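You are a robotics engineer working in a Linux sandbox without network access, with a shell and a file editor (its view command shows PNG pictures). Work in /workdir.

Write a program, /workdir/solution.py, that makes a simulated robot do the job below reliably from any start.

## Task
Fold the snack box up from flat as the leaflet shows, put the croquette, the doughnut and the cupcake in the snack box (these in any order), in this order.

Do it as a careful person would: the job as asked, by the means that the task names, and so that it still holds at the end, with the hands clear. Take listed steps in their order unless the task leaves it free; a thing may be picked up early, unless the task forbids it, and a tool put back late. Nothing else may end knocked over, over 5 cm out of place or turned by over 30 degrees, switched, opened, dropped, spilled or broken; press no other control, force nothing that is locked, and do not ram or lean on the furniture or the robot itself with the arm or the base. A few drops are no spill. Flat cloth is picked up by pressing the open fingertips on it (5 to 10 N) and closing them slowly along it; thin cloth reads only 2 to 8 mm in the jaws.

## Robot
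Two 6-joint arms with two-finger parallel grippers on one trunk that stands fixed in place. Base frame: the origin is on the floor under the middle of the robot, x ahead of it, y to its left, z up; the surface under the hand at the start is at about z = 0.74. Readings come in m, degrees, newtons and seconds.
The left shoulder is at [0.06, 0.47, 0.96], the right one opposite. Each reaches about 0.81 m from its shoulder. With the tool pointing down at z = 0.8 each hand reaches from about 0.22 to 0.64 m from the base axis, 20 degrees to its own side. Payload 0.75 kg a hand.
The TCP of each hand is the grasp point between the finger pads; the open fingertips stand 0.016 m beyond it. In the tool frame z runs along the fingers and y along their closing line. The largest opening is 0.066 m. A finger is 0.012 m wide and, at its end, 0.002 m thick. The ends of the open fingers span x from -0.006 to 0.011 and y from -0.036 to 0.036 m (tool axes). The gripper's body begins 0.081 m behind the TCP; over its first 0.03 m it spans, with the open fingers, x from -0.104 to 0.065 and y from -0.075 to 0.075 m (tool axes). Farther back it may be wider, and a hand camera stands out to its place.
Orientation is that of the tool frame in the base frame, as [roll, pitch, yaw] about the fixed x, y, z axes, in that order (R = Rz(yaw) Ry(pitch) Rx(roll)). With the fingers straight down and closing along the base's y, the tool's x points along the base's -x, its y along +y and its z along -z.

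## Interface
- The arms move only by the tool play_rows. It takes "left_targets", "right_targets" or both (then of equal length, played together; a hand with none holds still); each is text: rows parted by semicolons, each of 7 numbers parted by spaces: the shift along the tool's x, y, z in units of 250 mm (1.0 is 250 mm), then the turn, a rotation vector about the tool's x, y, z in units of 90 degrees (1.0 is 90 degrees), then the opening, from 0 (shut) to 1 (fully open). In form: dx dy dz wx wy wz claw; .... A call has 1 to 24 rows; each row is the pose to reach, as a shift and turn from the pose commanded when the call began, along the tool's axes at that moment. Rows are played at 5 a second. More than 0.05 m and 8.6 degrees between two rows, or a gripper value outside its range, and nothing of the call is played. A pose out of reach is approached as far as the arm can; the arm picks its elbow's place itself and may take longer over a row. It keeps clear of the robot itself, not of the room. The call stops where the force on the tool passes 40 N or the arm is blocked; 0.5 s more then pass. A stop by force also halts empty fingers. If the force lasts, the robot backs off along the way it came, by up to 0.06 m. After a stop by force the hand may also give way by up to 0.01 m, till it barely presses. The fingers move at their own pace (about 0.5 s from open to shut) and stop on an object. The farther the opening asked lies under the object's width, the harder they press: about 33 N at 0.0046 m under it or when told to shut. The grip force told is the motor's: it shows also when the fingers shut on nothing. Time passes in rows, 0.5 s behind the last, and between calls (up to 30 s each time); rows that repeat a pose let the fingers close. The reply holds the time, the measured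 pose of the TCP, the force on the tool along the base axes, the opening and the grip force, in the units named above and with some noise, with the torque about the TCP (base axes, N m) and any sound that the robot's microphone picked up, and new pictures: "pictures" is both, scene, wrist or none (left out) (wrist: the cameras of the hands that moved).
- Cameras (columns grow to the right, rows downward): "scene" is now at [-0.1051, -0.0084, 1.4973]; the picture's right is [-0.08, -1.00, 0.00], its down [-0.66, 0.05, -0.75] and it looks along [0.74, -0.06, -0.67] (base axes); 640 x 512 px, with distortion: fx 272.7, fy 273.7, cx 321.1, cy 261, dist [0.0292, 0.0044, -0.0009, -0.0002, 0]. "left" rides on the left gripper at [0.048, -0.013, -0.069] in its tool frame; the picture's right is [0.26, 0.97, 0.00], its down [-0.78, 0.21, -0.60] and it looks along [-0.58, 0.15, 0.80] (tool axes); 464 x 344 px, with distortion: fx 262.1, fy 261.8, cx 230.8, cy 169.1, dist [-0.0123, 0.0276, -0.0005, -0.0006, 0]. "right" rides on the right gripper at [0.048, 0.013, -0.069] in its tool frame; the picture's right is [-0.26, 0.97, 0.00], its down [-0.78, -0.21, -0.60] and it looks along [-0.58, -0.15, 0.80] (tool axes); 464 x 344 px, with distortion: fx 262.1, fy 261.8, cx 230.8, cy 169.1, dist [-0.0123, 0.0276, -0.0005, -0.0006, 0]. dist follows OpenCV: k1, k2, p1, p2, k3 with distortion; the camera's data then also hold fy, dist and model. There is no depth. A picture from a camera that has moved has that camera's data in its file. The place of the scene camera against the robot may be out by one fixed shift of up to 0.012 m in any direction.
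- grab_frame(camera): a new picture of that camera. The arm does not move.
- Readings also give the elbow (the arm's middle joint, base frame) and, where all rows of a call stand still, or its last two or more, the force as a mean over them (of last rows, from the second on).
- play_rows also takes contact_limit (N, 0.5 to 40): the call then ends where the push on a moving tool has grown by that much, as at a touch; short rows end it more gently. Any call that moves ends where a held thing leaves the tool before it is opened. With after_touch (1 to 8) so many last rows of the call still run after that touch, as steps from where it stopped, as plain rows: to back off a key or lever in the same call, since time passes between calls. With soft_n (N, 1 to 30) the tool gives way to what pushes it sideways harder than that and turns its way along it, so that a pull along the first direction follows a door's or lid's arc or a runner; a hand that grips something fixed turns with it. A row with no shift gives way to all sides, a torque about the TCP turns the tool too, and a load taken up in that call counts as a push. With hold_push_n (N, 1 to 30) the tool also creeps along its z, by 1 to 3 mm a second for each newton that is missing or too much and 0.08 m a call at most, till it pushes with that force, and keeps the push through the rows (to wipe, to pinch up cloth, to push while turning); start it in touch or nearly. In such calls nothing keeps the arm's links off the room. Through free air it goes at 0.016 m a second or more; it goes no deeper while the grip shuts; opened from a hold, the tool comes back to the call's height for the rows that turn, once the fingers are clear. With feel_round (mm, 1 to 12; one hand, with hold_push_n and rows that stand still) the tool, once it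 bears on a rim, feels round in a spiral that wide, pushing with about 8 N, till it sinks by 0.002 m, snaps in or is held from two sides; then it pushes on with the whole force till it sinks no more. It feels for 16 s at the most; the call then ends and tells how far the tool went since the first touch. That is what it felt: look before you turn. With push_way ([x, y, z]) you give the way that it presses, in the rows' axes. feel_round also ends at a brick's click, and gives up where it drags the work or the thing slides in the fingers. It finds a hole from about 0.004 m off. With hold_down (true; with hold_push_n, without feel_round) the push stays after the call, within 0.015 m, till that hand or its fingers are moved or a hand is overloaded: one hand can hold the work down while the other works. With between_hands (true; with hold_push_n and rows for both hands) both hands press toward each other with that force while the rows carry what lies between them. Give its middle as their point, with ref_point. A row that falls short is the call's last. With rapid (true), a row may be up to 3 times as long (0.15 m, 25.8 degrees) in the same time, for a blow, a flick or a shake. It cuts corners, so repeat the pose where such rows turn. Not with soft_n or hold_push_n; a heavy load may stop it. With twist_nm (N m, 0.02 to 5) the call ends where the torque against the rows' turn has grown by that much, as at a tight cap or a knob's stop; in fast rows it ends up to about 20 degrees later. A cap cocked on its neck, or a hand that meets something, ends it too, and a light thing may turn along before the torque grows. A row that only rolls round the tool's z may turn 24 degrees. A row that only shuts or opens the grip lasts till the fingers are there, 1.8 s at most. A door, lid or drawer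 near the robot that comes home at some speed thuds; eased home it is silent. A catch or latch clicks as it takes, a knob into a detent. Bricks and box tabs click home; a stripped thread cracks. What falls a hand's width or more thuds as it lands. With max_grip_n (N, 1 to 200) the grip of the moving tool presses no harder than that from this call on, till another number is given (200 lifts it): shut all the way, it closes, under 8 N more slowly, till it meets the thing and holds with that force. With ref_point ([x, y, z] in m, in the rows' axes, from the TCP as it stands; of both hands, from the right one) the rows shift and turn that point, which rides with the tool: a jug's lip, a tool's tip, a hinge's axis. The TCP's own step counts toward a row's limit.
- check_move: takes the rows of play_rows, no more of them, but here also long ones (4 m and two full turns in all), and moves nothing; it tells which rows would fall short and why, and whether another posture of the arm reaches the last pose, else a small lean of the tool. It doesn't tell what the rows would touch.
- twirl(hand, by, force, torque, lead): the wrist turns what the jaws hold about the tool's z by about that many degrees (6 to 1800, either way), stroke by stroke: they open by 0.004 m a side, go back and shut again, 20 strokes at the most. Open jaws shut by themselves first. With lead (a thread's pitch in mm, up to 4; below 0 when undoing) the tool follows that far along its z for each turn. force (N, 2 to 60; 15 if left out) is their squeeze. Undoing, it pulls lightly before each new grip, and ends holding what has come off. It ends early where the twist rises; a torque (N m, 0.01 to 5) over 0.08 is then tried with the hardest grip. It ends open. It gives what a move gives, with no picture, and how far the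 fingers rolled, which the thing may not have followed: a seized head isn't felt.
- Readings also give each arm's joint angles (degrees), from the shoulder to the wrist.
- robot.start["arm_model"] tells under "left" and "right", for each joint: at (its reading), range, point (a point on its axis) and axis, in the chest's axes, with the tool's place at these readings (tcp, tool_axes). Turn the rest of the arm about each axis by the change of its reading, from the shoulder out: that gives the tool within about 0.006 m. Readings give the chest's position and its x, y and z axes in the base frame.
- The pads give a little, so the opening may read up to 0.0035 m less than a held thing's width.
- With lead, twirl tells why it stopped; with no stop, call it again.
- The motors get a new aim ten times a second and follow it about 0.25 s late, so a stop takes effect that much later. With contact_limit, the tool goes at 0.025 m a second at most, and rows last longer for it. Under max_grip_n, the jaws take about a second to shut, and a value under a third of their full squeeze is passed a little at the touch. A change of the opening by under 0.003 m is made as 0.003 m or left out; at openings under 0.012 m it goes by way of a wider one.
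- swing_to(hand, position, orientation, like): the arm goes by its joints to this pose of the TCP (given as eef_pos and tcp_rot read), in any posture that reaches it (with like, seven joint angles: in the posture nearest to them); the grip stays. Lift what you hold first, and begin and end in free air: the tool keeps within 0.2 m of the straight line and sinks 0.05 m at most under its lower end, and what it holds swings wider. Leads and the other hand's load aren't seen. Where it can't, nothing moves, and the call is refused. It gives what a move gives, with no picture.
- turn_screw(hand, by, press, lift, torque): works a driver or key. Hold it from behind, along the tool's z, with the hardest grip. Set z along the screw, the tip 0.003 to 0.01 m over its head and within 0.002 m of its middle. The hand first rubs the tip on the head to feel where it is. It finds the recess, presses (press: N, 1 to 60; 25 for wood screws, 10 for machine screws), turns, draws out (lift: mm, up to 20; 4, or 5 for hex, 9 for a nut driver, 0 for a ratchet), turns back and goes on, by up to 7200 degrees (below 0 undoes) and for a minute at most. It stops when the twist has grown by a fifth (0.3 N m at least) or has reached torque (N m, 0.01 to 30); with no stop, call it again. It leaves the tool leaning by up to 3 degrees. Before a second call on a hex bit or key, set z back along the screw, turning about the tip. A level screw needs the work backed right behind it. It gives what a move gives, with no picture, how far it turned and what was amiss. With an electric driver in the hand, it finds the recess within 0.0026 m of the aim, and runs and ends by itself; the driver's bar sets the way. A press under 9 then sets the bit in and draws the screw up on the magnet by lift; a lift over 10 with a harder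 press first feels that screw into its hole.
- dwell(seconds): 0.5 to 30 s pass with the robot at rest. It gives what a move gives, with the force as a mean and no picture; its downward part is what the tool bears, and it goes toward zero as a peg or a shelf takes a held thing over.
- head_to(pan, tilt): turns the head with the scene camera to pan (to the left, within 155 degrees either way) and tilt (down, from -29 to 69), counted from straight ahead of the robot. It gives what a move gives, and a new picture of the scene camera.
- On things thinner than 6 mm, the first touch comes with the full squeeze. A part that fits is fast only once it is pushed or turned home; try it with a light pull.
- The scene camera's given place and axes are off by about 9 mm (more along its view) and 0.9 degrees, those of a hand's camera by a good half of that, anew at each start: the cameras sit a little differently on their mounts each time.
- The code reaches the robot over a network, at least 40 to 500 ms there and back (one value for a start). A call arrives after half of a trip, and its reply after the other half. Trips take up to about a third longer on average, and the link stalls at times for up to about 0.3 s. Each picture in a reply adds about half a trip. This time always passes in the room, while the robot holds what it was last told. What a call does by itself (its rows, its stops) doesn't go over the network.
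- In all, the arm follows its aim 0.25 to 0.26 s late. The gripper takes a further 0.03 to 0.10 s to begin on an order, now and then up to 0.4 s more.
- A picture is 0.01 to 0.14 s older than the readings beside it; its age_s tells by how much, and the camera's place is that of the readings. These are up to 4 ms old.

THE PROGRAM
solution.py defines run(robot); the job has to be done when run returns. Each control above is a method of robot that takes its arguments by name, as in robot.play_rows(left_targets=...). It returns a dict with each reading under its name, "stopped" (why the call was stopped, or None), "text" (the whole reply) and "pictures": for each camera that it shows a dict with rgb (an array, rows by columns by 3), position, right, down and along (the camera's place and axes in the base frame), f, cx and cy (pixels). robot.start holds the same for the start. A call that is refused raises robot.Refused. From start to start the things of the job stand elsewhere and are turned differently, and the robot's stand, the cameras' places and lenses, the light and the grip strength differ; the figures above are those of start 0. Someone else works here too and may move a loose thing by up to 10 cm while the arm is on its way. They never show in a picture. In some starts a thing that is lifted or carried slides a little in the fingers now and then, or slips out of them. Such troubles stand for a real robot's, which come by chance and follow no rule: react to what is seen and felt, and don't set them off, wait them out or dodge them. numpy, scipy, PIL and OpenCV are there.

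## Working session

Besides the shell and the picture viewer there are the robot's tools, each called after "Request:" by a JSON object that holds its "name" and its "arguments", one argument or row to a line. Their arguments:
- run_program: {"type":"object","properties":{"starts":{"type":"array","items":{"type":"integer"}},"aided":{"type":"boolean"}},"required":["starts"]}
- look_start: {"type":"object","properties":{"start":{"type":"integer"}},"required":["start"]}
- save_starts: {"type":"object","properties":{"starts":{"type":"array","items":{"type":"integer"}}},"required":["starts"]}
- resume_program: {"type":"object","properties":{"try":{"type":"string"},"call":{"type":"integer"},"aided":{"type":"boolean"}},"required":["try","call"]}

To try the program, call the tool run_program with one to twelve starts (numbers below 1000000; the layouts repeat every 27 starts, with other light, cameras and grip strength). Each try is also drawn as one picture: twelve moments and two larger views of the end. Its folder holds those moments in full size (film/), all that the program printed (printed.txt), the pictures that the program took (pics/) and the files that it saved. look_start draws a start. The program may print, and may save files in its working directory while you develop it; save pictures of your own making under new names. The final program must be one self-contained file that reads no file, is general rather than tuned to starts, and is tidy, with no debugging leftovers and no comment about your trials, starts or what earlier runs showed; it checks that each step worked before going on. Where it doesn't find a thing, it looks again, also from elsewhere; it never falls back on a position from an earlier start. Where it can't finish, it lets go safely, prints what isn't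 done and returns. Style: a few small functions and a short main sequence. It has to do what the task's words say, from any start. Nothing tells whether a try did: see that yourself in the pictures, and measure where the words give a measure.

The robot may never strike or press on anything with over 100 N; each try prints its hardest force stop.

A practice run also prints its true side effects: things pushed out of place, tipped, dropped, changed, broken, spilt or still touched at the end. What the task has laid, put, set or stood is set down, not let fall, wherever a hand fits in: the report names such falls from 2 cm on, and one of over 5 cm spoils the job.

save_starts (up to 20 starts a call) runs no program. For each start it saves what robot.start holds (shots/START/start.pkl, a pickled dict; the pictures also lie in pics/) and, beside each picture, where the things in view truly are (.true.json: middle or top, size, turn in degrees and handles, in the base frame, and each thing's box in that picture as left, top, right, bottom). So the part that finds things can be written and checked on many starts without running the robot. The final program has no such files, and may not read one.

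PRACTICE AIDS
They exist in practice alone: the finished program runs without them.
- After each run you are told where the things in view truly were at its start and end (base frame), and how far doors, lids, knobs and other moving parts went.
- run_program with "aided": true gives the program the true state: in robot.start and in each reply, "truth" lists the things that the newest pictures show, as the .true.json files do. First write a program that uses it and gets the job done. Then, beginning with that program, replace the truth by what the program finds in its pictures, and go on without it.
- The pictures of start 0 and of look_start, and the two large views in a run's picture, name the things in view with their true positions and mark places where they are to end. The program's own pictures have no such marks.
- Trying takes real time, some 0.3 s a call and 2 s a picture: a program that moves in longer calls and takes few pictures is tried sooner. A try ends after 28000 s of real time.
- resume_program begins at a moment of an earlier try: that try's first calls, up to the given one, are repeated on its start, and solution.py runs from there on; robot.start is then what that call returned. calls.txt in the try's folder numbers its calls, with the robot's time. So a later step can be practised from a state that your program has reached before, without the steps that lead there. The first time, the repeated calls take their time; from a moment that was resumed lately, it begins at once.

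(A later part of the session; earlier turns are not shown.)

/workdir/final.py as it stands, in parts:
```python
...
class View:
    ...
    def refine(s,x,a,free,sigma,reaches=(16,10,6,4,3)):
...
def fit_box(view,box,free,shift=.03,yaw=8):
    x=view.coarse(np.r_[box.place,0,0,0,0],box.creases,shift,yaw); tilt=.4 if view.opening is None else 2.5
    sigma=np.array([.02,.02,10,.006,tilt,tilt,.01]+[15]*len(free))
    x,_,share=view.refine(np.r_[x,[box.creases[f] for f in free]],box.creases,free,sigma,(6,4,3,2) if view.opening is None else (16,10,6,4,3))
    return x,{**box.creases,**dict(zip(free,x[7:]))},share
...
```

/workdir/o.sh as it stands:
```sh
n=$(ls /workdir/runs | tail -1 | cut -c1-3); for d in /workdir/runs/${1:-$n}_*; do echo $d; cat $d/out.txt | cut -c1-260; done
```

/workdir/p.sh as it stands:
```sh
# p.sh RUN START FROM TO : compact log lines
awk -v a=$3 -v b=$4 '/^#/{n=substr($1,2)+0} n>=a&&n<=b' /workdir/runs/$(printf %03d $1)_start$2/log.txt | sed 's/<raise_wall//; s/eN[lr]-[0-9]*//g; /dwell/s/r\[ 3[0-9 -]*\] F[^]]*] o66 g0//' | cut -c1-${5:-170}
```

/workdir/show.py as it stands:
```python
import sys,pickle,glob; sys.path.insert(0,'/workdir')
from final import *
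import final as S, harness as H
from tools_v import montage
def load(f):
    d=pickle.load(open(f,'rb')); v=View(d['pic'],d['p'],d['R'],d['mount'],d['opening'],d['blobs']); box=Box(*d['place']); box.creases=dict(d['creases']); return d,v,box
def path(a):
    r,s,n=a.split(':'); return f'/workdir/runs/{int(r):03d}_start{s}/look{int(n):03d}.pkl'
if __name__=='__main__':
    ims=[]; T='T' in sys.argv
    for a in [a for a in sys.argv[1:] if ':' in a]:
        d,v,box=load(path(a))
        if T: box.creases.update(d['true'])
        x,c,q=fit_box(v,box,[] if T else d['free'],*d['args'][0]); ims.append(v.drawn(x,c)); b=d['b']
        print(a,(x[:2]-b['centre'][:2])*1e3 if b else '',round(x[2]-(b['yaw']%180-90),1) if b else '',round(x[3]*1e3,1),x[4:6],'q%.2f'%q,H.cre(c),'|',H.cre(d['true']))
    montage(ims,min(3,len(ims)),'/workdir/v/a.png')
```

```bash
cd /workdir && ./o.sh 064 | grep -v "lever_wall #\|== init\|== near \|== near2\|== hold1\|scene y" | cut -c1-150
```

```text
/workdir/runs/064_start12
  pinch_wall #81 1.0 o2 [420 293 y32] N88
  pinch_wall #170 1.0 o2 [364 313 y-2] F89 N84 eNl-5 eNr-5
== far #175 295s [358 318 y-1] F76 N82 eNl-5 eNr-5
== ears1 #212 368s [398 164 y0] F91 N81 eFr-8 eNl-5 eNr81
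 look#214 d[-1 -4] y-1 dz0 w[ 1.4 -0.1] q0.77 F91/91
== raise1 #237 408s [407 162 y0] F92 N80 or48 eFr-38 eNl-5 eNr81
 look#247 d[-5 -3] y-0 dz-3 w[1.7 0.6] q0.73 F93/92 or51/48
== slide #247 421s [395 83 y0 t2] F92 N80 ol2 or48 eFr-37 eNl-5 eNr81
 ! #264 446s roll_end:389 r[388 -14 24] F[-2 -3 -1] o17 g1 [397 81 y0] F92 N85 or89 sr73 ir100 eFr-70 eNl-5 eNr90 stopped in row 3 (right hand): the h
 ! #266 449s roll_end:389 r[387 -16 20] F[-1 -2 -3] o8 g27 [397 80 y0 t1] F92 N85 or90 sr70 ir110 eFr-78 eNl-5 eNr90 stopped in row 3 (right hand): th
 look#276 d[ -8 -28] y0 dz-9 w[0.6 0.9] q0.76 F105/92 or92/52
== roll1 #276 464s [399 81 y0] F92 N85 or52 sr53 ir65 eFr-51 eNl-5 eNr83
 look#286 d[ 31 -23] y2 dz-4 w[-0.3 1.2] q0.50 F113/78 N79/85
 look#288 d[ 22 -23] y1 dz-3 w[0.1 1.7] q0.41 F104/78 N81/85
FAILED hold2 the box is not to be seen [394 73 y-1 t5] F78 N85 or52 sr53 ir65 eFr-43 eNl-5 eNr83
/workdir/runs/064_start15
  pinch_wall #82 1.0 o2 [406 204 y-51] N88
  pinch_wall #138 0.0 o8 [379 324 y0] F45 N83
 ! #147 251s scoop_wall:317<pinch_wall l[467 315 24] F[-1 0 4] o13 g5 [385 323 y0] F53 N83 stopped in row 7 (left hand): the held thing left the tool;
 ! #149 254s scoop_wall:317<pinch_wall l[467 315 27] F[-2 0 0] o10 g2 [388 323 y0 t1] F58 N83 stopped in row 6 (left hand): the held thing left the to
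 ! #151 257s scoop_wall:317<pinch_wall l[462 316 23] F[-2 1 1] o6 g3 [388 324 y0 t1] F65 N83 stopped in row 6 (left hand): the held thing left the too
 ! #152 258s scoop_wall:317<pinch_wall l[462 317 23] F[-1 0 0] o5 g3 [388 325 y0 t1] F65 N83 stopped in row 1 (left hand): the held thing left the too
 ! #153 259s scoop_wall:317<pinch_wall l[461 317 24] F[-1 0 0] o5 g2 [388 325 y0 t1] F65 N83 stopped in row 1 (left hand): the held thing left the too
  pinch_wall #157 1.0 o2 [385 325 y0] F88 N83
== far #162 282s [378 322 y0] F75 N83
== ears1 #206 362s [392 170 y-2] F88 N80 eFr92 eNr83
== raise1 #230 401s [399 168 y-1] F91 N80 or50 eFr92 eNr84
== slide #240 414s [382 90 y0] F91 N80 or49 eFr92 eNr84
 ! #256 439s roll_end:389 r[381 -6 22] F[-1 0 1] o17 g0 [381 84 y0] F91 N86 or90 sr71 ir106 eFr90 eNr90 stopped in row 3 (right hand): the held thing 
 ! #258 442s roll_end:389 r[377 -8 20] F[-2 -1 -1] o10 g0 [381 84 y0] F91 N85 or90 sr78 ir103 eFr90 eNr90 stopped in row 3 (right hand): the held thin
 ! #262 447s roll_end:391 r[379 -5 18] F[ -9 -13 20] o9 g9 [383 86 y0] F91 N88 or90 sr81 ir100 eFr90 eNr90 heard: click, click
 look#265 d[22 -7] y-3 dz6 w[-2.5 0.3] q0.82 F99/91 or98/90
== roll1 #265 452s [384 87 y0] F91 N88 or90 sr81 ir98 eFr90 eNr90
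== hold2 #285 483s [381 83 y0 t1] F91 N88 or90 sr81 ir98 eFr90 eNr90
 look#287 d[13 4] y2 dz-12 w[ 1.9 -1.2] q0.59 F96/91
 look#289 d[ 8 -12] y1 dz-10 w[1.3 0.4] q0.64 F91/91
FAILED ears2 the box is not to be seen [382 84 y0 t1] F91 N88 or90 sr81 ir98 eNr90
/workdir/runs/064_start16
  pinch_wall #79 1.0 o2 [419 260 y-9] N88
 ! #116 172s lever_wall:297<raise_wall l[480 305 19] F[-3 0 0] o66 g0 [393 305 y0] N84 eNr-4 stopped in row 2 (left hand): the force on the tool passe
  pinch_wall #193 1.0 o3 [336 316 y1] F82 N83 eNl-4 eNr-4
== far #198 303s [339 314 y1] F75 N83 eNl-4 eNr-4
== ears1 #239 375s [394 154 y1] F88 N81 eFr90 eNr78
== raise1 #267 414s [398 153 y1] F90 N79 or49 eFr90 eNr78
== slide #277 426s [385 77 y0] F91 N79 or49 eFr90 eNr78
 ! #295 451s roll_end:389 r[376 -19 19] F[0 0 0] o9 g12 [387 74 y0] F91 N87 or90 sr81 ir99 eFr90 eNr90 stopped in row 3 (right hand): the held thing l
== roll1 #301 459s [386 73 y0] F91 N88 or89 sr83 ir96 eFr90 eNl-4 eNr90
FAILED hold2 the wall is not in the jaws [354 106 y-11] F90 N88 or89 sr83 ir96 eFr90 eNl-4 eNr90
/workdir/runs/064_start2
 ! #35 48s lever_wall:292<raise_wall l[336 261 17] F[0 1 8] o58 g6 [422 282 y10] stopped in row 2 (left hand): the force on the tool passed its limit 
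  pinch_wall #143 1.0 o2 [426 291 y12] N87
  pinch_wall #198 0.0 o9 [386 312 y3] F44 N83
  pinch_wall #214 1.0 o2 [396 310 y2] F86 N83
== far #219 350s [398 323 y3] F76 N79
 look#237 d[ 13 -13] y-4 dz-1 w[-0.8 -3.1] q0.78 F93/86
== ears1 #260 422s [387 160 y-13 t7] F88 N80 ol2 or3 sl5 sr-2 eFr11 eNr85
 look#262 d[-2 -9] y2 dz-1 w[-1.3 -4.2] q0.74 F90/87
== raise1 #287 460s [409 169 y-1] F89 N80 ir31 eFr10 eNr85
 look#297 d[ 6 -2] y-2 dz1 w[-1.8 -2.1] q0.45 F96/89 or66/0
 look#299 d[ -2 -14] y-1 dz-3 w[-1.9 -3. ] q0.59 F94/89 or50/0
FAILED slide the box is not to be seen [394 86 y0] F89 N80 eFr10 eNr85
/workdir/runs/064_start21
  pinch_wall #82 0.0 o16 [405 268 y5 t1] N32
 ! #93 146s scoop_wall:317<pinch_wall l[320 262 35] F[-1 0 0] o6 g3 [400 270 y5] N62 stopped in row 6 (left hand): the held thing left the tool; the c
 ! #94 146s scoop_wall:317<pinch_wall l[321 262 35] F[0 0 0] o6 g3 [401 270 y5 t1] N62 stopped in row 1 (left hand): the held thing left the tool; the
 ! #95 147s scoop_wall:317<pinch_wall l[320 262 35] F[0 1 0] o6 g3 [399 270 y5 t1] N62 stopped in row 1 (left hand): the held thing left the tool; the
 ! #96 148s scoop_wall:317<pinch_wall l[320 262 35] F[-1 1 0] o6 g4 [399 270 y5 t1] N62 stopped in row 1 (left hand): the held thing left the tool; th
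 ! #97 149s scoop_wall:317<pinch_wall l[320 263 35] F[ 0 0 -1] o5 g4 [398 270 y4 t1] N64 stopped in row 1 (left hand): the held thing left the tool; t
  pinch_wall #101 1.0 o2 [400 269 y4] N87
 ! #142 216s lever_wall:299<raise_wall l[470 306 30] F[-1 1 0] o53 g0 [386 302 y0] F13 N81 stopped in row 3 (left hand): the force on the tool passed 
  pinch_wall #188 1.0 o5 [357 305 y1] F76 N81
== far #193 302s [364 300 y3] F75 N81
== ears1 #237 375s [393 157 y0] F84 N79 eFr89 eNr76
== raise1 #262 411s [396 157 y0] F89 N76 or48 eFr89 eNr76
== slide #272 422s [386 77 y-1] F89 N76 or48 eFr89 eNr76
 look#300 d[ 2 -26] y2 dz-4 w[-2.3 -0.2] q0.70 F89/90 or80/52
 look#302 d[ 6 -27] y2 dz-3 w[-2.9 0.1] q0.78 F89/90 or77/52
== roll1 #302 462s [386 68 y0] F90 N82 or52 sr33 ir71 eFr89 eNr81
 look#312 d[ 9 10] y-1 dz2 w[-1.2 2.3] q0.78 F80/76 N74/81
 ! #318 485s settle:215<grab_wall r[466 64 58] F[-12 -12 4] o36 g0 [385 73 y1] F76 N81 or51 sr33 ir71 eFr89 eNr80 right hand out of reach, approached 
 ! #319 486s settle:218<grab_wall r[465 62 46] F[-3 -4 4] o36 g0 [385 73 y1] F76 N81 or51 sr33 ir71 eFr89 eNr80 right hand out of reach, approached as
 ! #320 487s settle:218<grab_wall r[465 62 46] F[-6 -6 5] o36 g0 [385 73 y1] F76 N81 or51 sr33 ir71 eFr89 eNr80 right hand out of reach, approached as
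 ! #321 488s settle:218<grab_wall r[461 62 37] F[-5 -5 4] o36 g0 [385 73 y1] F76 N81 or51 sr33 ir71 eFr89 eNr80 right hand out of reach, approached as
== hold2 #324 492s [391 76 y2] F86 N81 or51 sr33 ir71 eFr89 eNr80
== ears2 #350 542s [391 76 y2] F87 or50 sr33 ir71 eFl83 eFr89 eNl77 eNr79
 look#352 d[5 4] y2 dz-4 w[1. 1.8] q0.78 F89/87
== raise2 #376 577s [407 78 y2] F88 ol49 or50 sr33 ir71 eFl85 eFr89 eNl77 eNr77
 look#378 d[2 7] y0 dz-6 w[2.9 0.3] q0.87 F92/88 ol52/nan
 ! #394 601s roll_end:389 l[406 181 24] F[0 0 2] o16 g2 [402 88 y0] F89 N83 ol90 or50 sl55 sr33 il116 ir71 eFl90 eFr89 eNl90 stopped in row 3 (left ha
 look#405 d[23 28] y6 dz-2 w[ 1.1 -0.9] q0.60 F80/89 ol73/nan
 look#407 d[23 39] y5 dz-6 w[ 3.7 -1.3] q0.61 F88/89 ol75/52
FAILED roll2 the box is not to be seen [403 87 y1] F89 N81 ol52 or50 sr33 il70 ir70 eFl86 eFr89 eNl81 eNr80
/workdir/runs/064_start7
  pinch_wall #85 0.0 o5 [415 210 y-35] N56
 ! #96 169s scoop_wall:317<pinch_wall l[348 253 26] F[-1 1 6] o13 g5 [417 208 y-35] N52 stopped in row 5 (left hand): the held thing left the tool; th
 ! #99 175s scoop_wall:317<pinch_wall l[350 251 26] F[0 0 1] o6 g3 [413 211 y-35] N66 stopped in row 6 (left hand): the held thing left the tool; the 
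 ! #101 178s scoop_wall:317<pinch_wall l[350 251 28] F[2 1 0] o4 g4 [411 212 y-35 t1] N68 stopped in row 1 (left hand): the held thing left the tool; 
  pinch_wall #104 1.0 o2 [413 210 y-35] N90
  pinch_wall #188 1.0 o2 [369 309 y3] F88 N81
== far #193 349s [365 314 y4] F76 N81
 look#211 d[15 0] y-7 dz-0 w[-0.4 2.8] q0.70 F86/87
 look#213 d[16 -5] y-7 dz-2 w[-2.4 1.8] q0.77 F90/87
== ears1 #239 438s [391 160 y-2] F87 N77 eFr92 eNr86
== raise1 #266 483s [399 159 y0] F91 N77 or50 eFr92 eNr87
 look#276 d[ 5 -5] y-1 dz-7 w[-2.5 0.3] q0.76 F91/90 or52/50
== slide #276 497s [375 69 y-2] F90 N77 or50 eFr92 eNr86
 look#302 d[ 16 -23] y-2 dz3 w[-1.3 0.5] q0.63 F86/90 or77/52
 look#304 d[ 12 -19] y-3 dz2 w[-1.6 1.4] q0.59 F92/90 or75/52
FAILED roll1 the box is not to be seen [373 59 y-2] F90 N82 or52 sr34 ir71 eFr90 eNr85
```

```bash
cd /workdir && f(){ ./p.sh 64 $1 $2 $3 150 | sed 's/follow:[0-9]*<roll_end//; s/roll_end:[0-9]*//; s/eNl-[0-9]//; s/stopped.*//' ; }; f 7 276 299; echo; f 21 276 297; echo; f 16 280 299
```

```text
#276 497s view:229<look r[312 -66 152] F[ 4 2 -1] o66 g0 [375 69 y-2] F90 N77 or50 eFr92 eNr86 
>>  look#276 d[ 5 -5] y-1 dz-7 w[-2.5 0.3] q0.76 F91/90 or52/50
>> == slide #276 497s [375 69 y-2] F90 N77 or50 eFr92 eNr86
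#277 500s  r[ 374 -143 108] F[0 1 1] o0 g26 [375 68 y-2] F90 N77 or50 eFr92 eNr86 
#278 501s settle:215<roll_end r[ 372 -126 81] F[-2 -2 2] o0 g25 [375 68 y-2] F90 N77 or50 eFr92 eNr86 
#279 502s settle:218<roll_end r[ 375 -123 74] F[-1 -2 2] o0 g25 [375 68 y-2] F90 N77 or50 eFr92 eNr86 
#280 504s  r[379 -92 74] F[-3 -2 0] o0 g25 [375 68 y-2] F90 N77 or58 eFr92 eNr86 
#281 506s  r[378 -82 79] F[-1 -1 -1] o25 g0 [375 68 y-2] F90 N77 or71 sr2 ir2 eFr92 eNr86 
#282 508s  r[379 -71 87] F[-2 -1 0] o50 g0 [375 68 y-2] F90 N77 or86 sr3 ir2 eFr92 eNr88 
#283 509s  r[381 -55 91] F[-3 -4 1] o50 g0 [375 67 y-2] F90 N77 or91 sr9 ir7 eFr92 eNr91 
#284 511s  r[383 -41 85] F[-2 -5 2] o50 g0 [375 67 y-2] F90 N77 or91 sr25 ir13 eFr94 eNr93 
#285 512s  r[381 -30 76] F[-2 -3 5] o53 g1 [375 67 y-2] F90 N77 or91 sr48 ir13 eFr96 eNr96 
#286 514s  r[379 -26 64] F[-1 -2 5] o54 g2 [375 67 y-2] F90 N78 or87 sr57 ir38 eFr92 eNr93 
#287 516s  r[376 -28 54] F[-2 1 5] o54 g2 [375 67 y-2] F90 N79 or87 sr49 ir77 eFr92 eNr89 
#288 517s  r[376 -26 46] F[-3 0 9] o48 g1 [375 66 y-2] F90 N80 or88 sr48 ir95 eFr92 eNr89 
#289 520s  r[379 -28 32] F[0 3 5] o44 g1 [375 64 y-1] F90 N82 or89 sr52 ir107 eFr92 eNr89 
#290 521s  r[378 -30 28] F[0 1 3] o33 g1 [374 61 y-1] F91 N82 or89 sr57 ir111 eFr91 eNr90 
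#291 522s  r[378 -31 27] F[-2 -2 3] o23 g1 [374 61 y-1] F90 N83 or90 sr58 ir118 eFr90 eNr90 
#292 524s  r[377 -30 25] F[2 4 0] o16 g1 [374 61 y-1] F90 N83 or91 sr58 ir120 eFr90 eNr90 
#293 525s  r[375 -29 25] F[-1 -2 1] o10 g3 [372 59 y-1] F90 N83 or90 sr59 ir120 eFr90 eNr90 
#294 527s  r[375 -29 25] F[0 1 4] o8 g33 [372 59 y-1] F90 N83 or90 sr60 ir120 eFr90 eNr90 
#295 528s  r[375 -29 25] F[0 0 3] o8 g33 [372 59 y-1] F90 N83 or90 sr60 ir120 eFr90 eNr90 
#296 530s  r[376 -29 20] F[-6 -9 20] o9 g5 [372 59 y-1] F90 N83 or90 sr60 ir119 eFr90 eNr90 
#297 532s  r[376 -29 20] F[-5 -7 18] o9 g13 [373 59 y-1] F90 N83 or90 sr60 ir119 eFr90 eNr90 
#298 534s  r[377 -29 20] F[-6 -8 18] o9 g19 [373 59 y-1] F90 N83 or90 sr60 ir119 eFr90 eNr90 
#299 536s  r[377 -29 20] F[ -7 -10 18] o8 g33 [373 59 y-1] F90 N83 or90 sr60 ir119 eFr90 eNr90 

#276 427s settle:218<roll_end r[ 382 -106 68] F[0 0 0] o0 g15 [386 77 y-1] F89 N76 or48 eFr89 eNr76 
#277 428s settle:218<roll_end r[ 380 -107 68] F[ 2 1 -1] o0 g14 [386 77 y-1] F89 N76 or48 eFr89 eNr76 
#278 430s  r[378 -78 69] F[-3 -3 2] o0 g15 [386 76 y-1] F89 N76 or57 sr2 eFr89 eNr79 
#279 431s  r[380 -66 78] F[-3 -3 0] o25 g0 [386 76 y-1] F89 N76 or71 sr2 ir2 eFr89 eNr84 
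#280 432s  r[382 -56 82] F[-2 -3 1] o50 g0 [387 76 y-1] F89 N75 or85 sr3 ir2 eFr89 eNr88 
#281 434s  r[384 -40 85] F[-2 -4 1] o50 g0 [387 76 y-1] F89 N75 or91 sr9 ir7 eFr90 eNr91 
#282 435s  r[385 -26 81] F[-2 -5 4] o50 g0 [387 76 y-1] F89 N75 or91 sr23 ir13 eFr90 eNr93 
#283 436s  r[385 -14 72] F[-2 -3 3] o54 g0 [387 76 y-1] F89 N76 or90 sr48 ir13 eFr91 eNr97 
#284 438s  r[384 -14 61] F[ 0 -2 6] o54 g2 [387 76 y-1] F89 N77 or84 sr55 ir42 eFr89 eNr88 
#285 439s  r[383 -12 53] F[2 1 6] o52 g3 [387 76 y-1] F89 N77 or87 sr38 ir85 eFr89 eNr89 
#286 441s  r[382 -11 48] F[ 1 2 12] o48 g2 [387 76 y-1] F90 N79 or88 sr39 ir100 eFr90 eNr89 
#287 442s  r[380 -8 35] F[ 0 3 11] o46 g3 [387 76 y-1] F90 N80 or89 sr43 ir107 eFr90 eNr89 
#288 443s  r[377 -10 27] F[0 1 7] o34 g2 [385 71 y0] F90 N82 or89 sr50 ir110 eFr90 eNr89 
#289 445s  r[374 -12 21] F[1 2 3] o24 g1 [383 68 y0] F90 N82 or89 sr53 ir112 eFr90 eNr90 
#290 446s  r[373 -14 18] F[-2 -2 3] o17 g1 [383 68 y0] F90 N83 or90 sr54 ir118 eFr90 eNr90 
#291 447s  r[373 -14 18] F[2 4 7] o11 g5 [384 68 y0] F90 N83 or90 sr55 ir121 eFr90 eNr90 
#292 448s  r[373 -14 18] F[-1 -5 3] o9 g16 [384 68 y0] F90 N83 or91 sr58 ir121 eFr90 eNr90 
#293 450s  r[373 -14 18] F[2 3 6] o9 g16 [384 68 y0] F90 N83 or90 sr59 ir120 eFr90 eNr90 
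#294 451s  r[373 -14 18] F[-6 -8 22] o9 g15 [384 68 y0] F90 N83 or90 sr59 ir120 eFr90 eNr90 
#295 453s  r[373 -14 18] F[-4 -5 19] o9 g15 [384 69 y0] F90 N83 or90 sr60 ir120 eFr90 eNr90 
#296 454s  r[374 -14 18] F[-4 -4 18] o9 g15 [384 69 y0] F90 N83 or90 sr60 ir120 eFr90 eNr90 
#297 456s  r[373 -14 17] F[-4 -5 18] o9 g14 [384 69 y0] F90 N83 or90 sr60 ir120 eFr90 eNr90 

#280 429s settle:218<roll_end r[ 379 -108 62] F[-2 -1 0] o0 g25 [385 77 y0] F91 N79 or49 eFr90 eNr78 
#281 430s settle:218<roll_end r[ 379 -107 62] F[-2 -2 1] o0 g26 [385 77 y0] F91 N79 or49 eFr90 eNr78 
#282 432s  r[380 -75 62] F[-4 -4 1] o0 g26 [385 77 y0] F91 N79 or55 eFr90 eNr80 
#283 434s  r[378 -66 68] F[-1 -3 -1] o25 g0 [385 77 y0] F91 N78 or69 sr2 ir2 eFr90 eNr84 
#284 435s  r[379 -56 76] F[-3 -3 0] o50 g0 [385 77 y0] F91 N78 or83 sr3 ir2 eFr90 eNr88 
#285 436s  r[379 -40 79] F[-3 -6 2] o49 g0 [385 77 y0] F91 N78 or90 sr7 ir5 eFr90 eNr90 
#286 438s  r[382 -27 73] F[-3 -6 2] o49 g0 [385 77 y0] F91 N78 or91 sr22 ir13 eFr93 eNr92 
#287 439s  r[384 -17 65] F[-2 -4 3] o52 g0 [385 77 y0] F91 N79 or91 sr46 ir13 eFr94 eNr94 
#288 441s  r[379 -14 52] F[-2 -5 4] o53 g1 [385 77 y0] F91 N82 or90 sr76 ir11 eFr90 eNr98 
#289 442s  r[380 -16 45] F[ 0 -4 5] o53 g1 [385 77 y0] F91 N86 or90 sr99 ir15 eFr90 eNr91 
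#290 444s  r[372 -15 29] F[-1 -3 3] o47 g1 [385 77 y0] F91 N86 or90 sr99 ir49 eFr90 eNr90 
#291 445s  r[372 -15 21] F[-2 -5 6] o44 g0 [385 76 y0] F91 N86 or90 sr99 ir56 eFr90 eNr90 
#292 446s  r[372 -14 21] F[0 4 5] o33 g0 [385 74 y1] F91 N86 or90 sr99 ir58 eFr90 eNr90 
#293 448s  r[372 -14 21] F[-1 -2 3] o25 g13 [385 72 y1] F91 N86 or89 sr98 ir61 eFr90 eNr90 
#294 449s  r[373 -17 22] F[ 1 -1 10] o19 g12 [385 72 y1] F91 N86 or89 sr80 ir88 eFr90 eNr89 
#295 451s  r[376 -19 19] F[0 0 0] o9 g12 [387 74 y0] F91 N87 or90 sr81 ir99 eFr90 eNr90 
#296 452s  r[375 -19 18] F[5 7 0] o10 g2 [387 74 y0] F91 N88 or90 sr83 ir98 eFr90  eNr90 
#297 453s  r[374 -20 19] F[-1 -4 0] o9 g34 [386 73 y0] F91 N88 or90 sr83 ir98 eFr90  eNr90 
#298 454s  r[374 -20 19] F[1 2 0] o9 g33 [386 73 y0] F91 N88 or90 sr83 ir98 eFr90  eNr90 
#299 457s let_go:343<roll_end r[372 -28 84] F[ 0 0 -1] o26 g0 [386 73 y0] F91 N88 or89 sr83 ir96 eFr90  eNr90 
```

```bash
cd /workdir && f(){ ./p.sh 64 $1 $2 $3 160 | sed 's/settle:[0-9]*</s</; s/eNl-[0-9]//; s/stopped.*//' | grep -v "^#.* s<.*XXX" ; }; f 12 186 212 | grep -v "s<carry"; echo; f 2 234 260 | grep -v "s<carry"
```

```text
#186 309s grab_wall:309<hold l[436 335 28] F[0 0 0] o2 g33 [364 319 y-2] F78 N82   
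#187 310s carry:335 l[436 335 34] F[ 0 0 -2] o2 g33 [365 319 y-2 t3] F75 N82   
#189 314s carry:335 l[463 183 28] F[-5 3 8] o2 g33 [393 167 y-1] F78 N82   
#190 316s steady:363 l[461 182 29] F[-1 2 10] o2 g33 [396 164 y0] F89 N82   
#191 318s steady:364 l[462 181 28] F[-3 4 12] o2 g33 [397 164 y0] F90 N82   
>> == hold1 #191 318s [397 164 y0] F90 N82  
#192 321s view:229<look r[311 7 145] F[-2 -2 1] o66 g0 [397 164 y0] F90 N82  
#193 322s view:229<look r[311 8 146] F[-1 -3 0] o66 g0 [397 164 y0] F90 N82   
>>  look#193 d[-17 1] y4 dz1 w[1.3 1. ] q0.91 F91/90
#194 324s fold_ear:370 r[297 23 95] F[-1 -3 0] o0 g24 [397 164 y0] F90 N82   
#195 325s s<fold_ear r[299 25 79] F[ 0 -1 2] o0 g23 [397 164 y0] F90 N82   
#196 326s s<fold_ear r[293 26 74] F[1 1 2] o0 g23 [397 163 y0] F90 N82   
#197 327s s<fold_ear r[292 26 24] F[ 1 -1 2] o0 g23 [397 163 y0] F90 N82   
#198 332s fold_ear:371 r[373 51 19] F[-3 -4 1] o0 g23 [398 163 y0] F90 N87  eNr81 
#199 334s fold_ear:371 r[361 87 19] F[-3 -4 1] o0 g23 [398 163 y0] F90 N84  eNr138 
#200 340s fold_ear:371 l[463 180 29] F[-2 2 12] o2 g33 r[361 88 19] F[-2 -4 2] o0 g24 [398 163 y0] F90 N84  eNr139 
#201 344s fold_ear:372 r[362 4 69] F[ 3 3 -2] o0 g23 [398 161 y1] F91 N81  eNr81 
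#202 345s fold_ear:370 r[490 27 88] F[-5 -5 -1] o0 g23 [398 161 y1] F91 N81  eNr81 
#203 346s s<fold_ear r[492 28 74] F[1 1 1] o0 g24 [398 161 y1] F91 N81  eNr81 
#204 347s s<fold_ear r[495 24 71] F[1 1 0] o0 g23 [398 161 y1] F91 N81  eNr81 
#205 348s s<fold_ear r[496 20 71] F[0 0 0] o0 g23 [398 161 y1] F91 N81  eNr81 
#206 349s s<fold_ear r[497 22 75] F[-2 0 1] o0 g23 [398 161 y1] F91 N81  eNr81 
#207 351s s<fold_ear r[498 22 30] F[0 0 2] o0 g24 [398 161 y1] F91 N81  eNr81 
#208 352s s<fold_ear r[498 22 25] F[-1 -1 1] o0 g23 [398 161 y1] F91 N81  eNr81 
#209 357s fold_ear:371 r[457 9 11] F[ -3 -19 2] o0 g23 [400 175 y-4] F89 N81  eNr81 
#210 359s fold_ear:371 r[431 87 21] F[-6 -5 2] o0 g23 [398 166 y0] F91 N81 eFr-8  eNr81 
#211 365s fold_ear:371 l[462 181 28] F[-2 2 10] o2 g33 r[432 86 21] F[-3 -4 1] o0 g24 [398 165 y0] F91 N81 eFr-8  eNr81 
#212 368s fold_ear:372 r[419 -1 70] F[ 4 4 -2] o0 g23 [398 164 y0] F91 N81 eFr-8  eNr81 
>> == ears1 #212 368s [398 164 y0] F91 N81 eFr-8  eNr81

#234 369s steady:363 l[464 181 40] F[-1 1 12] o2 g27 [397 167 y-1] F85 N79 
#235 371s steady:364 l[464 181 40] F[-1 2 12] o2 g27 [398 167 y-1] F85 N79 
>> == hold1 #235 371s [398 167 y-1] F85 N79
#236 374s view:229<look r[322 8 127] F[-2 -3 1] o66 g0 [398 166 y-1] F86 N79 
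#237 375s view:229<look r[323 9 127] F[-3 -2 1] o66 g0 [398 166 y-1] F86 N79 
>>  look#237 d[ 13 -13] y-4 dz-1 w[-0.8 -3.1] q0.78 F93/86
#238 376s fold_ear:370 r[303 28 98] F[0 1 2] o0 g21 [398 166 y-1] F86 N79 
#239 377s s<fold_ear r[302 27 78] F[1 0 1] o0 g22 [398 166 y-1] F86 N79 
#240 378s s<fold_ear r[300 24 73] F[0 1 1] o0 g21 [398 166 y-1] F86 N79 
#241 378s s<fold_ear r[300 23 71] F[ 1 2 -1] o0 g21 [398 166 y-1] F86 N79 
#242 379s s<fold_ear r[300 21 70] F[ 0 0 -2] o0 g21 [398 166 y-1] F86 N79 
#243 381s s<fold_ear r[300 24 29] F[-1 -2 2] o0 g21 [398 166 y-1] F86 N79 
#244 382s s<fold_ear r[300 24 26] F[-1 -2 2] o0 g21 [398 166 y-1] F86 N79 
#245 386s fold_ear:371 r[381 51 24] F[-4 -4 2] o0 g21 [398 166 y-1] F86 N86 eNr84 
#246 389s fold_ear:371 r[369 88 25] F[-2 -6 1] o0 g21 [398 166 y-1] F86 N82 eNr146 
#247 394s fold_ear:371 l[464 180 40] F[-2 1 11] o2 g27 r[369 89 25] F[-2 -5 0] o0 g21 [398 166 y-1] F86 N82 eNr146 
#248 398s fold_ear:372 r[369 5 75] F[ 1 4 -2] o0 g21 [399 163 y1] F87 N80 eNr86 
#249 399s fold_ear:370 r[497 24 92] F[-5 -5 1] o0 g22 [399 163 y1] F87 N80 eNr86 
#250 400s s<fold_ear r[498 24 73] F[-5 -5 2] o0 g21 [399 163 y1] F87 N80 eNr86 
#251 401s s<fold_ear r[501 25 76] F[-6 -5 0] o0 g21 [399 163 y1] F87 N80 eNr86 
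#252 402s s<fold_ear r[504 24 76] F[0 0 0] o0 g21 [399 163 y1] F87 N80 eNr86 
#253 402s s<fold_ear r[505 22 75] F[2 2 0] o0 g21 [399 163 y1] F87 N80 eNr86 
#254 404s s<fold_ear r[505 22 30] F[-2 -1 1] o0 g21 [399 163 y1] F87 N80 eNr86 
#255 405s s<fold_ear r[506 23 28] F[1 0 1] o0 g21 [399 163 y1] F87 N80 eNr86 
#256 406s s<fold_ear r[504 22 25] F[0 0 1] o0 g21 [399 163 y1] F87 N80 eNr86 
#257 410s fold_ear:371 r[461 15 18] F[ -2 -17 4] o0 g21 [400 182 y-6] F84 N80 eFr14 eNr85 
#258 413s fold_ear:371 r[487 39 17] F[-10 -31 12] o0 g22 [416 203 y-3] F85 N80 eFr14 eNr85 
#259 418s fold_ear:371 l[483 214 40] F[ 0 16 12] o3 g27 r[488 40 17] F[ -9 -27 10] o0 g21 [417 203 y-3] F85 N80 eFr14 eNr85 
#260 422s fold_ear:372 r[430 -9 55] F[ 10 9 -12] o0 g22 [387 160 y-13 t7] F88 N80 ol2 or3 sl5 sr-2 eFr11 eNr85 
>> == ears1 #260 422s [387 160 y-13 t7] F88 N80 ol2 or3 sl5 sr-2 eFr11 eNr85
```

```bash
cd /workdir && cat v/e6.py; ./p.sh 64 16 301 317 160 | sed 's/settle:[0-9]*</s</; s/or8. sr.. ir.. eFr90//'
```

```text
"""refit saved looks: e6.py 'glob' [v]  (belief creases, except that grossly wrong beliefs are replaced by truth+5)"""
import sys; sys.path.insert(0,'/workdir')
from show import *
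import time
rows=[]; t=time.time()
for f in sorted(sum([glob.glob(f'/workdir/runs/{g}/look*.pkl') for g in sys.argv[1].split(',')],[])):
    d,v,box=load(f); b=d['b']
    if not b or b['tilt']>4 or np.linalg.norm(box.place[:2]-b['centre'][:2])>.045: continue
    for k,a in d['true'].items():
        if abs(box.creases[k]-a)>18: box.creases[k]=a+5
    x,c,q=S.fit_box(v,box,d['free'],.04,10); e={k:c[k]-d['true'][k] for k in d['free'] if k in d['true']}
    end=bool(len(d['blobs'])); rows.append((end,q,max([abs(a) for a in e.values()],default=0),*((x[:2]-b['centre'][:2])*1e3),x[3]*1e3))
    if 'v' in sys.argv and (end or q<.8 or rows[-1][2]>5): print(f.split('/')[-2][:11],f[-7:-4],'q%.2f'%q,np.round(rows[-1][3:]).astype(int),' '.join(f"{H.short(k)}{a:+.0f}" for k,a in e.items()))
r=np.array(rows)
for end in (0,1): 
    a=r[r[:,0]==end]; print('end' if end else 'top',len(a),'q',np.percentile(a[:,1],[0,10,50]).round(2),'angle',np.percentile(a[:,2],[50,90,100]).round(1))
print('time',round((time.time()-t)/len(r),2))
#301 459s view:229<look r[306 -69 141] F[ 3 3 -1] o66 g0 [386 73 y0] F91 N88   eNr90 
>>  look#301 d[-11 -1] y1 dz6 w[2.6 1.9] q0.95 F90/91 or91/89
>> == roll1 #301 459s [386 73 y0] F91 N88   eNr90
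#302 460s carry:335 l[454 101 36] F[ 3 -1 3] o2 g33 [385 74 y0] F91 N88   eNr90 
#303 461s s<carry l[459 97 36] F[-5 5 9] o2 g33 [390 70 y0] F91 N88   eNr90 
#304 462s s<carry l[460 95 36] F[-3 2 3] o2 g33 [390 69 y0] F91 N88   eNr90 
#305 463s s<carry l[455 93 36] F[-2 2 1] o2 g33 [385 67 y0] F91 N88   eNr90 
#306 464s s<carry l[455 93 36] F[ 0 0 -2] o2 g33 [385 67 y-1] F91 N88   eNr90 
#307 466s carry:335 l[459 91 36] F[-4 3 7] o2 g33 [389 64 y0] F91 N88   eNr90 
#308 468s let_go:343 l[449 113 101] F[ 4 -2 -1] o27 g0 [389 64 y0] F91 N88   eNr90 
#309 471s l[328 359 217] F[3 0 0] o66 g0 [389 64 y0] F91 N88   eNr90 
#310 474s view:229<look r[402 7 160] F[-4 -7 0] o66 g0 [389 64 y0] F91 N88   eNr90 
#311 475s view:229<look r[404 9 167] F[0 1 0] o66 g0 [389 64 y0] F91 N88   eNr90 
>>  look#311 d[14 -1] y-4 dz2 w[4. 2.] q0.89 F91/91 N84/88
#312 477s grab_wall:308<hold r[465 13 128] F[ 5 5 -1] o36 g0 [389 64 y0] F91 N88  eNr90 
#313 478s s<grab_wall r[467 17 107] F[0 0 1] o36 g0 [389 64 y0] F91 N88  eNr90 
#314 479s s<grab_wall r[463 10 82] F[0 2 1] o36 g0 [389 64 y0] F91 N88  eNr90 
#315 480s s<grab_wall r[465 37 28] F[-4 -4 1] o36 g0 [384 99 y-11 t53] F90 N88   eNr90 
#316 481s s<grab_wall r[464 44 31] F[ 0 -1 0] o36 g0 [354 106 y-11] F90 N88   eNr90 
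#317 483s grab_wall:309<hold r[465 44 31] F[-2 -3 1] o0 g22 [354 106 y-11] F90 N88   eNr90 
>> FAILED hold2 the wall is not in the jaws [354 106 y-11] F90 N88   eNr90
```

```bash
cd /workdir && cat show.py; python3 show.py 64:15:287 64:15:289 64:7:302 64:12:286
```

```text
import sys,pickle,glob; sys.path.insert(0,'/workdir')
from final import *
import final as S, harness as H
from tools_v import montage
def load(f):
    d=pickle.load(open(f,'rb')); v=View(d['pic'],d['p'],d['R'],d['mount'],d['opening'],d['blobs']); box=Box(*d['place']); box.creases=dict(d['creases']); return d,v,box
def path(a):
    r,s,n=a.split(':'); return f'/workdir/runs/{int(r):03d}_start{s}/look{int(n):03d}.pkl'
if __name__=='__main__':
    ims=[]; T='T' in sys.argv
    for a in [a for a in sys.argv[1:] if ':' in a]:
        d,v,box=load(path(a))
        if T: box.creases.update(d['true'])
        x,c,q=fit_box(v,box,[] if T else d['free'],*d['args'][0]); ims.append(v.drawn(x,c)); b=d['b']
        print(a,(x[:2]-b['centre'][:2])*1e3 if b else '',round(x[2]-(b['yaw']%180-90),1) if b else '',round(x[3]*1e3,1),x[4:6],'q%.2f'%q,H.cre(c),'|',H.cre(d['true']))
    montage(ims,min(3,len(ims)),'/workdir/v/a.png')
64:15:287 [12.9  3.6] 1.9 -12.0 [ 1.9 -1.2] q0.59 F96 N88 or98 sr80 ir100 eFr90 eNr90 | F91 N88 or90 sr81 ir98 eNr90
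64:15:289 [  8.3 -12.3] 1.5 -9.8 [1.3 0.4] q0.64 F91 N88 or98 sr80 ir100 eFr90 eNr90 | F91 N88 or90 sr81 ir98 eNr90
64:7:302 [ 15.7 -22.8] -2.3 3.4 [-1.3  0.5] q0.63 F86 N82 or77 sr80 ir100 eFr90 eNr90 | F90 N82 or52 sr34 ir71 eFr90 eNr85
64:12:286 [ 31.5 -23.2] 1.6 -4.1 [-0.3  1.2] q0.50 F113 N79 or92 sr80 ir100 eFr90 eNr90 | F78 N85 or52 sr53 ir65 eFr-43 eNl-5 eNr83
```

View /workdir/v/a.png

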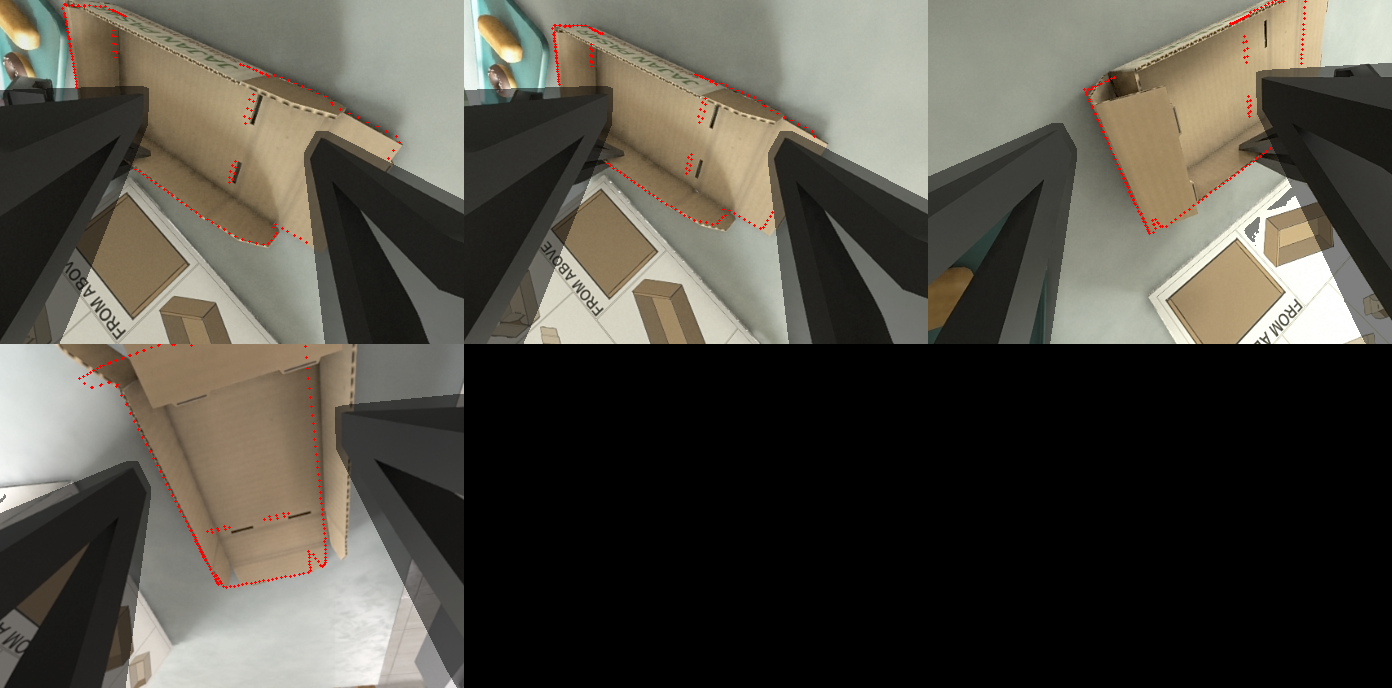

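```bash
cd /workdir && python3 show.py T 64:15:287 64:15:289 64:15:265 64:7:302 64:7:211 64:2:237; python3 v/e6.py '064_*' v | awk '{print}' | cut -c1-70 | paste - - | head -40
```

```text
64:15:287 [13.7  7.8] 1.5 -6.4 [ 2.6 -1.3] q0.73 F91 N88 or90 sr81 ir98 eFr90 eNr90 | F91 N88 or90 sr81 ir98 eNr90
64:15:289 [11.5  6. ] 1.0 -5.6 [ 3.3 -0.4] q0.84 F91 N88 or90 sr81 ir98 eFr90 eNr90 | F91 N88 or90 sr81 ir98 eNr90
64:15:265 [23.2 -5.1] -2.2 9.6 [-2.5 -0.4] q0.66 F91 N88 or90 sr81 ir98 eFr90 eNr90 | F91 N88 or90 sr81 ir98 eFr90 eNr90
64:7:302 [ 8.9 -6.8] -2.9 1.6 [-2.7  2.2] q0.86 F90 N82 or52 sr34 ir71 eFr90 eNr85 | F90 N82 or52 sr34 ir71 eFr90 eNr85
64:7:211 [15.3 -0.6] -6.8 -0.8 [-0.8  2.6] q0.70 F87 N81 | F87 N81
64:2:237 [  9.6 -12.2] -1.3 -0.4 [-1.  -4.2] q0.95 F86 N79 | F86 N79
064_start12 193 q0.91 [-17   1   1] F+1	064_start12 214 q0.91 [-2 -4  0] F-0
064_start12 247 q0.92 [-6 -3 -5] F+2 or+4	064_start12 276 q1.00 [-7 -1  4] F+1 or-3
064_start15 182 q0.83 [3 0 0] F+3	064_start15 208 q0.91 [-1  1 -3] F+1
064_start15 240 q0.91 [ 1 -3  0] F+1 or+2	064_start15 265 q0.82 [22 -7  6] F+8 or+8
064_start15 287 q0.59 [ 13   4 -12] F+5	064_start15 289 q0.64 [  8 -12 -10] F+1
064_start16 215 q0.84 [-29   6   5] F+0	064_start16 241 q0.94 [-10   1   4] F+1
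064_start16 277 q0.92 [-13   1   4] F+1 or+2	064_start16 301 q0.95 [-11  -1   6] F-1 or+1
064_start2 237 q0.78 [ 13 -13  -1] F+7	064_start2 262 q0.87 [ -2 -10  -2] F+2
064_start2 297 q0.77 [  6 -10  -1] F+5 or+3	064_start2 299 q0.82 [  1 -10   3] F-2 or+16
064_start21 211 q0.92 [-5  2 -1] F+2	064_start21 239 q0.88 [-5  4 -2] F+2
064_start21 272 q0.86 [-6  0 -3] F+2 or+1	064_start21 300 q0.97 [-6  0 -2] F+2 or+1
064_start21 302 q0.97 [-4  0 -2] F+2 or-0	064_start21 312 q0.89 [ 9 10  2] F+4 N-7
064_start21 326 q0.94 [ 3  3 -2] F+1	064_start21 352 q0.93 [ 5  5 -6] F+2
064_start21 378 q0.92 [ 3  2 -6] F+1	064_start21 405 q0.72 [21 30 -3] F-5
064_start21 407 q0.81 [24 10 -1] F-5 ol-5	064_start7 145 q0.99 [-2  5 -2] F+1 N+5
064_start7 175 q0.99 [-1  5 -1] F+2 N+5	064_start7 211 q0.70 [15  0  0] F-1
064_start7 213 q0.78 [16 -5 -2] F+3	064_start7 241 q0.89 [-2  2 -7] F+1
064_start7 276 q0.76 [ 5 -5 -7] F+1 or+2	064_start7 302 q0.86 [ 5 -5 -2] F+6 or-2
064_start7 304 q0.87 [ 2 -6  0] F+7 or-1	top 57 q [0.8 0.9 1. ] angle [2.4 4.7 7.4]
end 34 q [0.6 0.7 0.9] angle [ 2.2  6.5 16. ]	time 0.16
```

View /workdir/v/a.png

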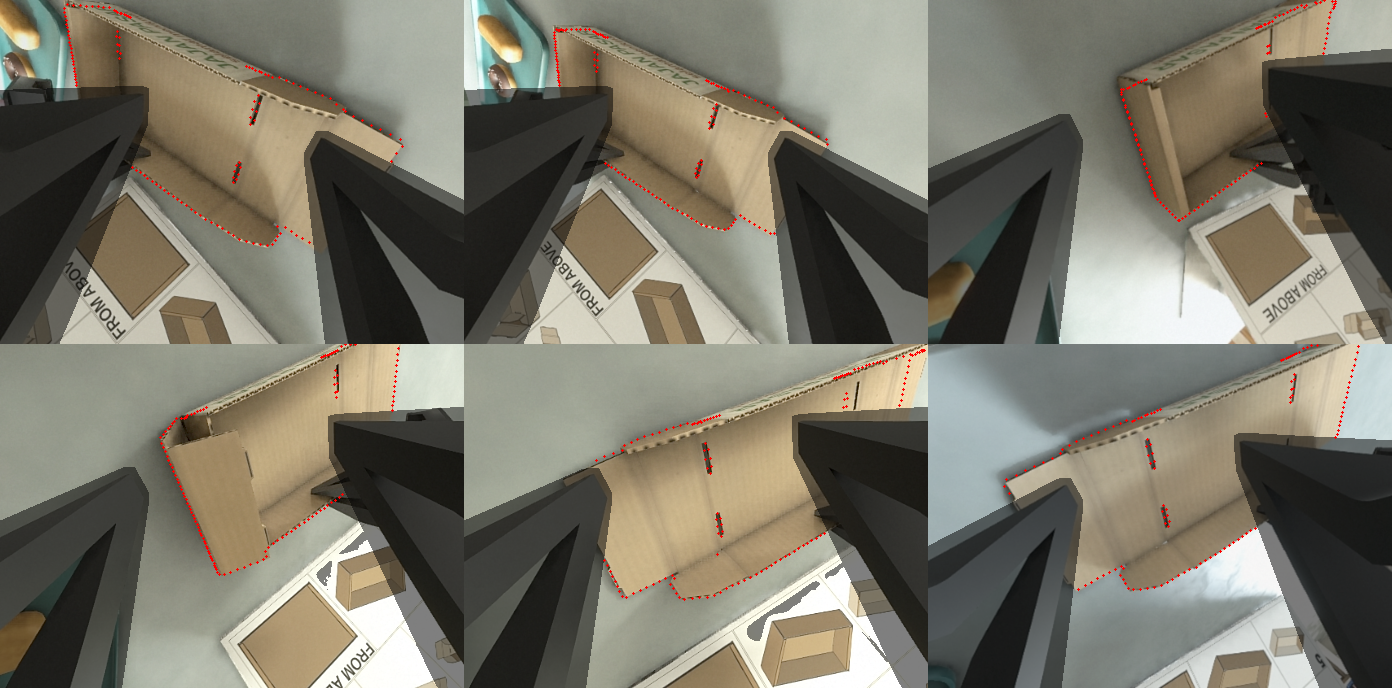

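```bash
cd /workdir && cat > v/e9.py <<'E'
import sys; sys.path.insert(0,'/workdir')
from show import *
rng=np.random.default_rng(0)
for a in sys.argv[1:]:
    d,v,box=load(path(a)); box.creases.update(d['true']); b=d['b']
    x,c,q=fit_box(v,box,[],.04,10); sig=np.array([.02,.02,10,.006,2.5,2.5,.01])
    f=lambda x,q: f"q{q:.2f} {((x[:2]-b['centre'][:2])*1e3).round()} y{x[2]-(b['yaw']%180-90):.1f} z{x[3]*1e3:.0f} {x[4:6]}"
    print(a,f(x,q)); y=x.copy()
    for i in range(3):
        y0=y.copy(); y0[3:]*=1; y,_,q=v.refine(y0,c,[],sig)
    print('   again',f(y,q)); best=[]
    for i in range(30):
        y,_,q=v.refine(x+rng.normal(size=7)*[.006,.006,2,.003,1,1,0],c,[],sig); best.append((q,y))
    best.sort(key=lambda t:-t[0]); print('   best',f(best[0][1],best[0][0]),np.round([t[0] for t in best[::5]],2))
E
python3 v/e9.py 64:15:287 64:15:289 64:15:265 64:7:302 64:7:211 64:7:276 64:16:215 64:2:297
```

```text
64:15:287 q0.73 [14.  8.] y1.5 z-6 [ 2.6 -1.3]
   again q0.83 [11.  8.] y0.6 z-7 [ 2.5 -1.1]
   best q0.86 [10.  8.] y0.5 z-6 [ 2.7 -0.7] [0.9 0.8 0.8 0.8 0.8 0.8]
64:15:289 q0.84 [11.  6.] y1.0 z-6 [ 3.3 -0.4]
   again q0.89 [8. 7.] y0.0 z-6 [ 3.4 -0.2]
   best q0.91 [8. 7.] y0.0 z-5 [3.5 0.1] [0.9 0.9 0.9 0.9 0.9 0.9]
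64:15:265 q0.66 [23. -5.] y-2.2 z10 [-2.5 -0.4]
   again q0.80 [27. -6.] y-2.0 z16 [-3.4  0. ]
   best q0.94 [ 3. -5.] y-2.8 z-1 [-0.8  1.4] [0.9 0.8 0.8 0.8 0.8 0.8]
64:7:302 q0.86 [ 9. -7.] y-2.9 z2 [-2.7  2.2]
   again q0.82 [ 8. -7.] y-2.9 z3 [-2.8  2.9]
   best q0.88 [ 9. -7.] y-2.9 z2 [-2.7  2.2] [0.9 0.8 0.8 0.8 0.8 0.8]
64:7:211 q0.70 [15. -1.] y-6.8 z-1 [-0.8  2.6]
   again q0.82 [17. -7.] y-5.8 z-2 [-3.4  1. ]
   best q0.85 [17. -7.] y-5.8 z-3 [-3.3  0.6] [0.8 0.8 0.8 0.8 0.8 0.8]
64:7:276 q0.93 [ 6. -3.] y-0.8 z-8 [-1.7  0.2]
   again q0.91 [ 6. -3.] y-0.8 z-9 [-1.6 -0. ]
   best q0.92 [ 6. -3.] y-0.8 z-10 [-1.5 -0.3] [0.9 0.9 0.9 0.9 0.9 0.9]
64:16:215 q0.87 [-29.   6.] y7.3 z4 [3.  2.8]
   again q0.87 [-30.   6.] y7.4 z5 [2.9 3.3]
   best q0.89 [-30.   6.] y7.4 z6 [2.9 3.5] [0.9 0.9 0.9 0.9 0.9 0.9]
64:2:297 q0.81 [10. -8.] y-2.6 z0 [-2.2 -4.2]
   again q0.82 [12. -7.] y-2.6 z-3 [-2.  -5.3]
   best q0.87 [ 6. -8.] y-0.6 z-4 [-1.9 -5. ] [0.9 0.8 0.8 0.8 0.8 0.8]
```

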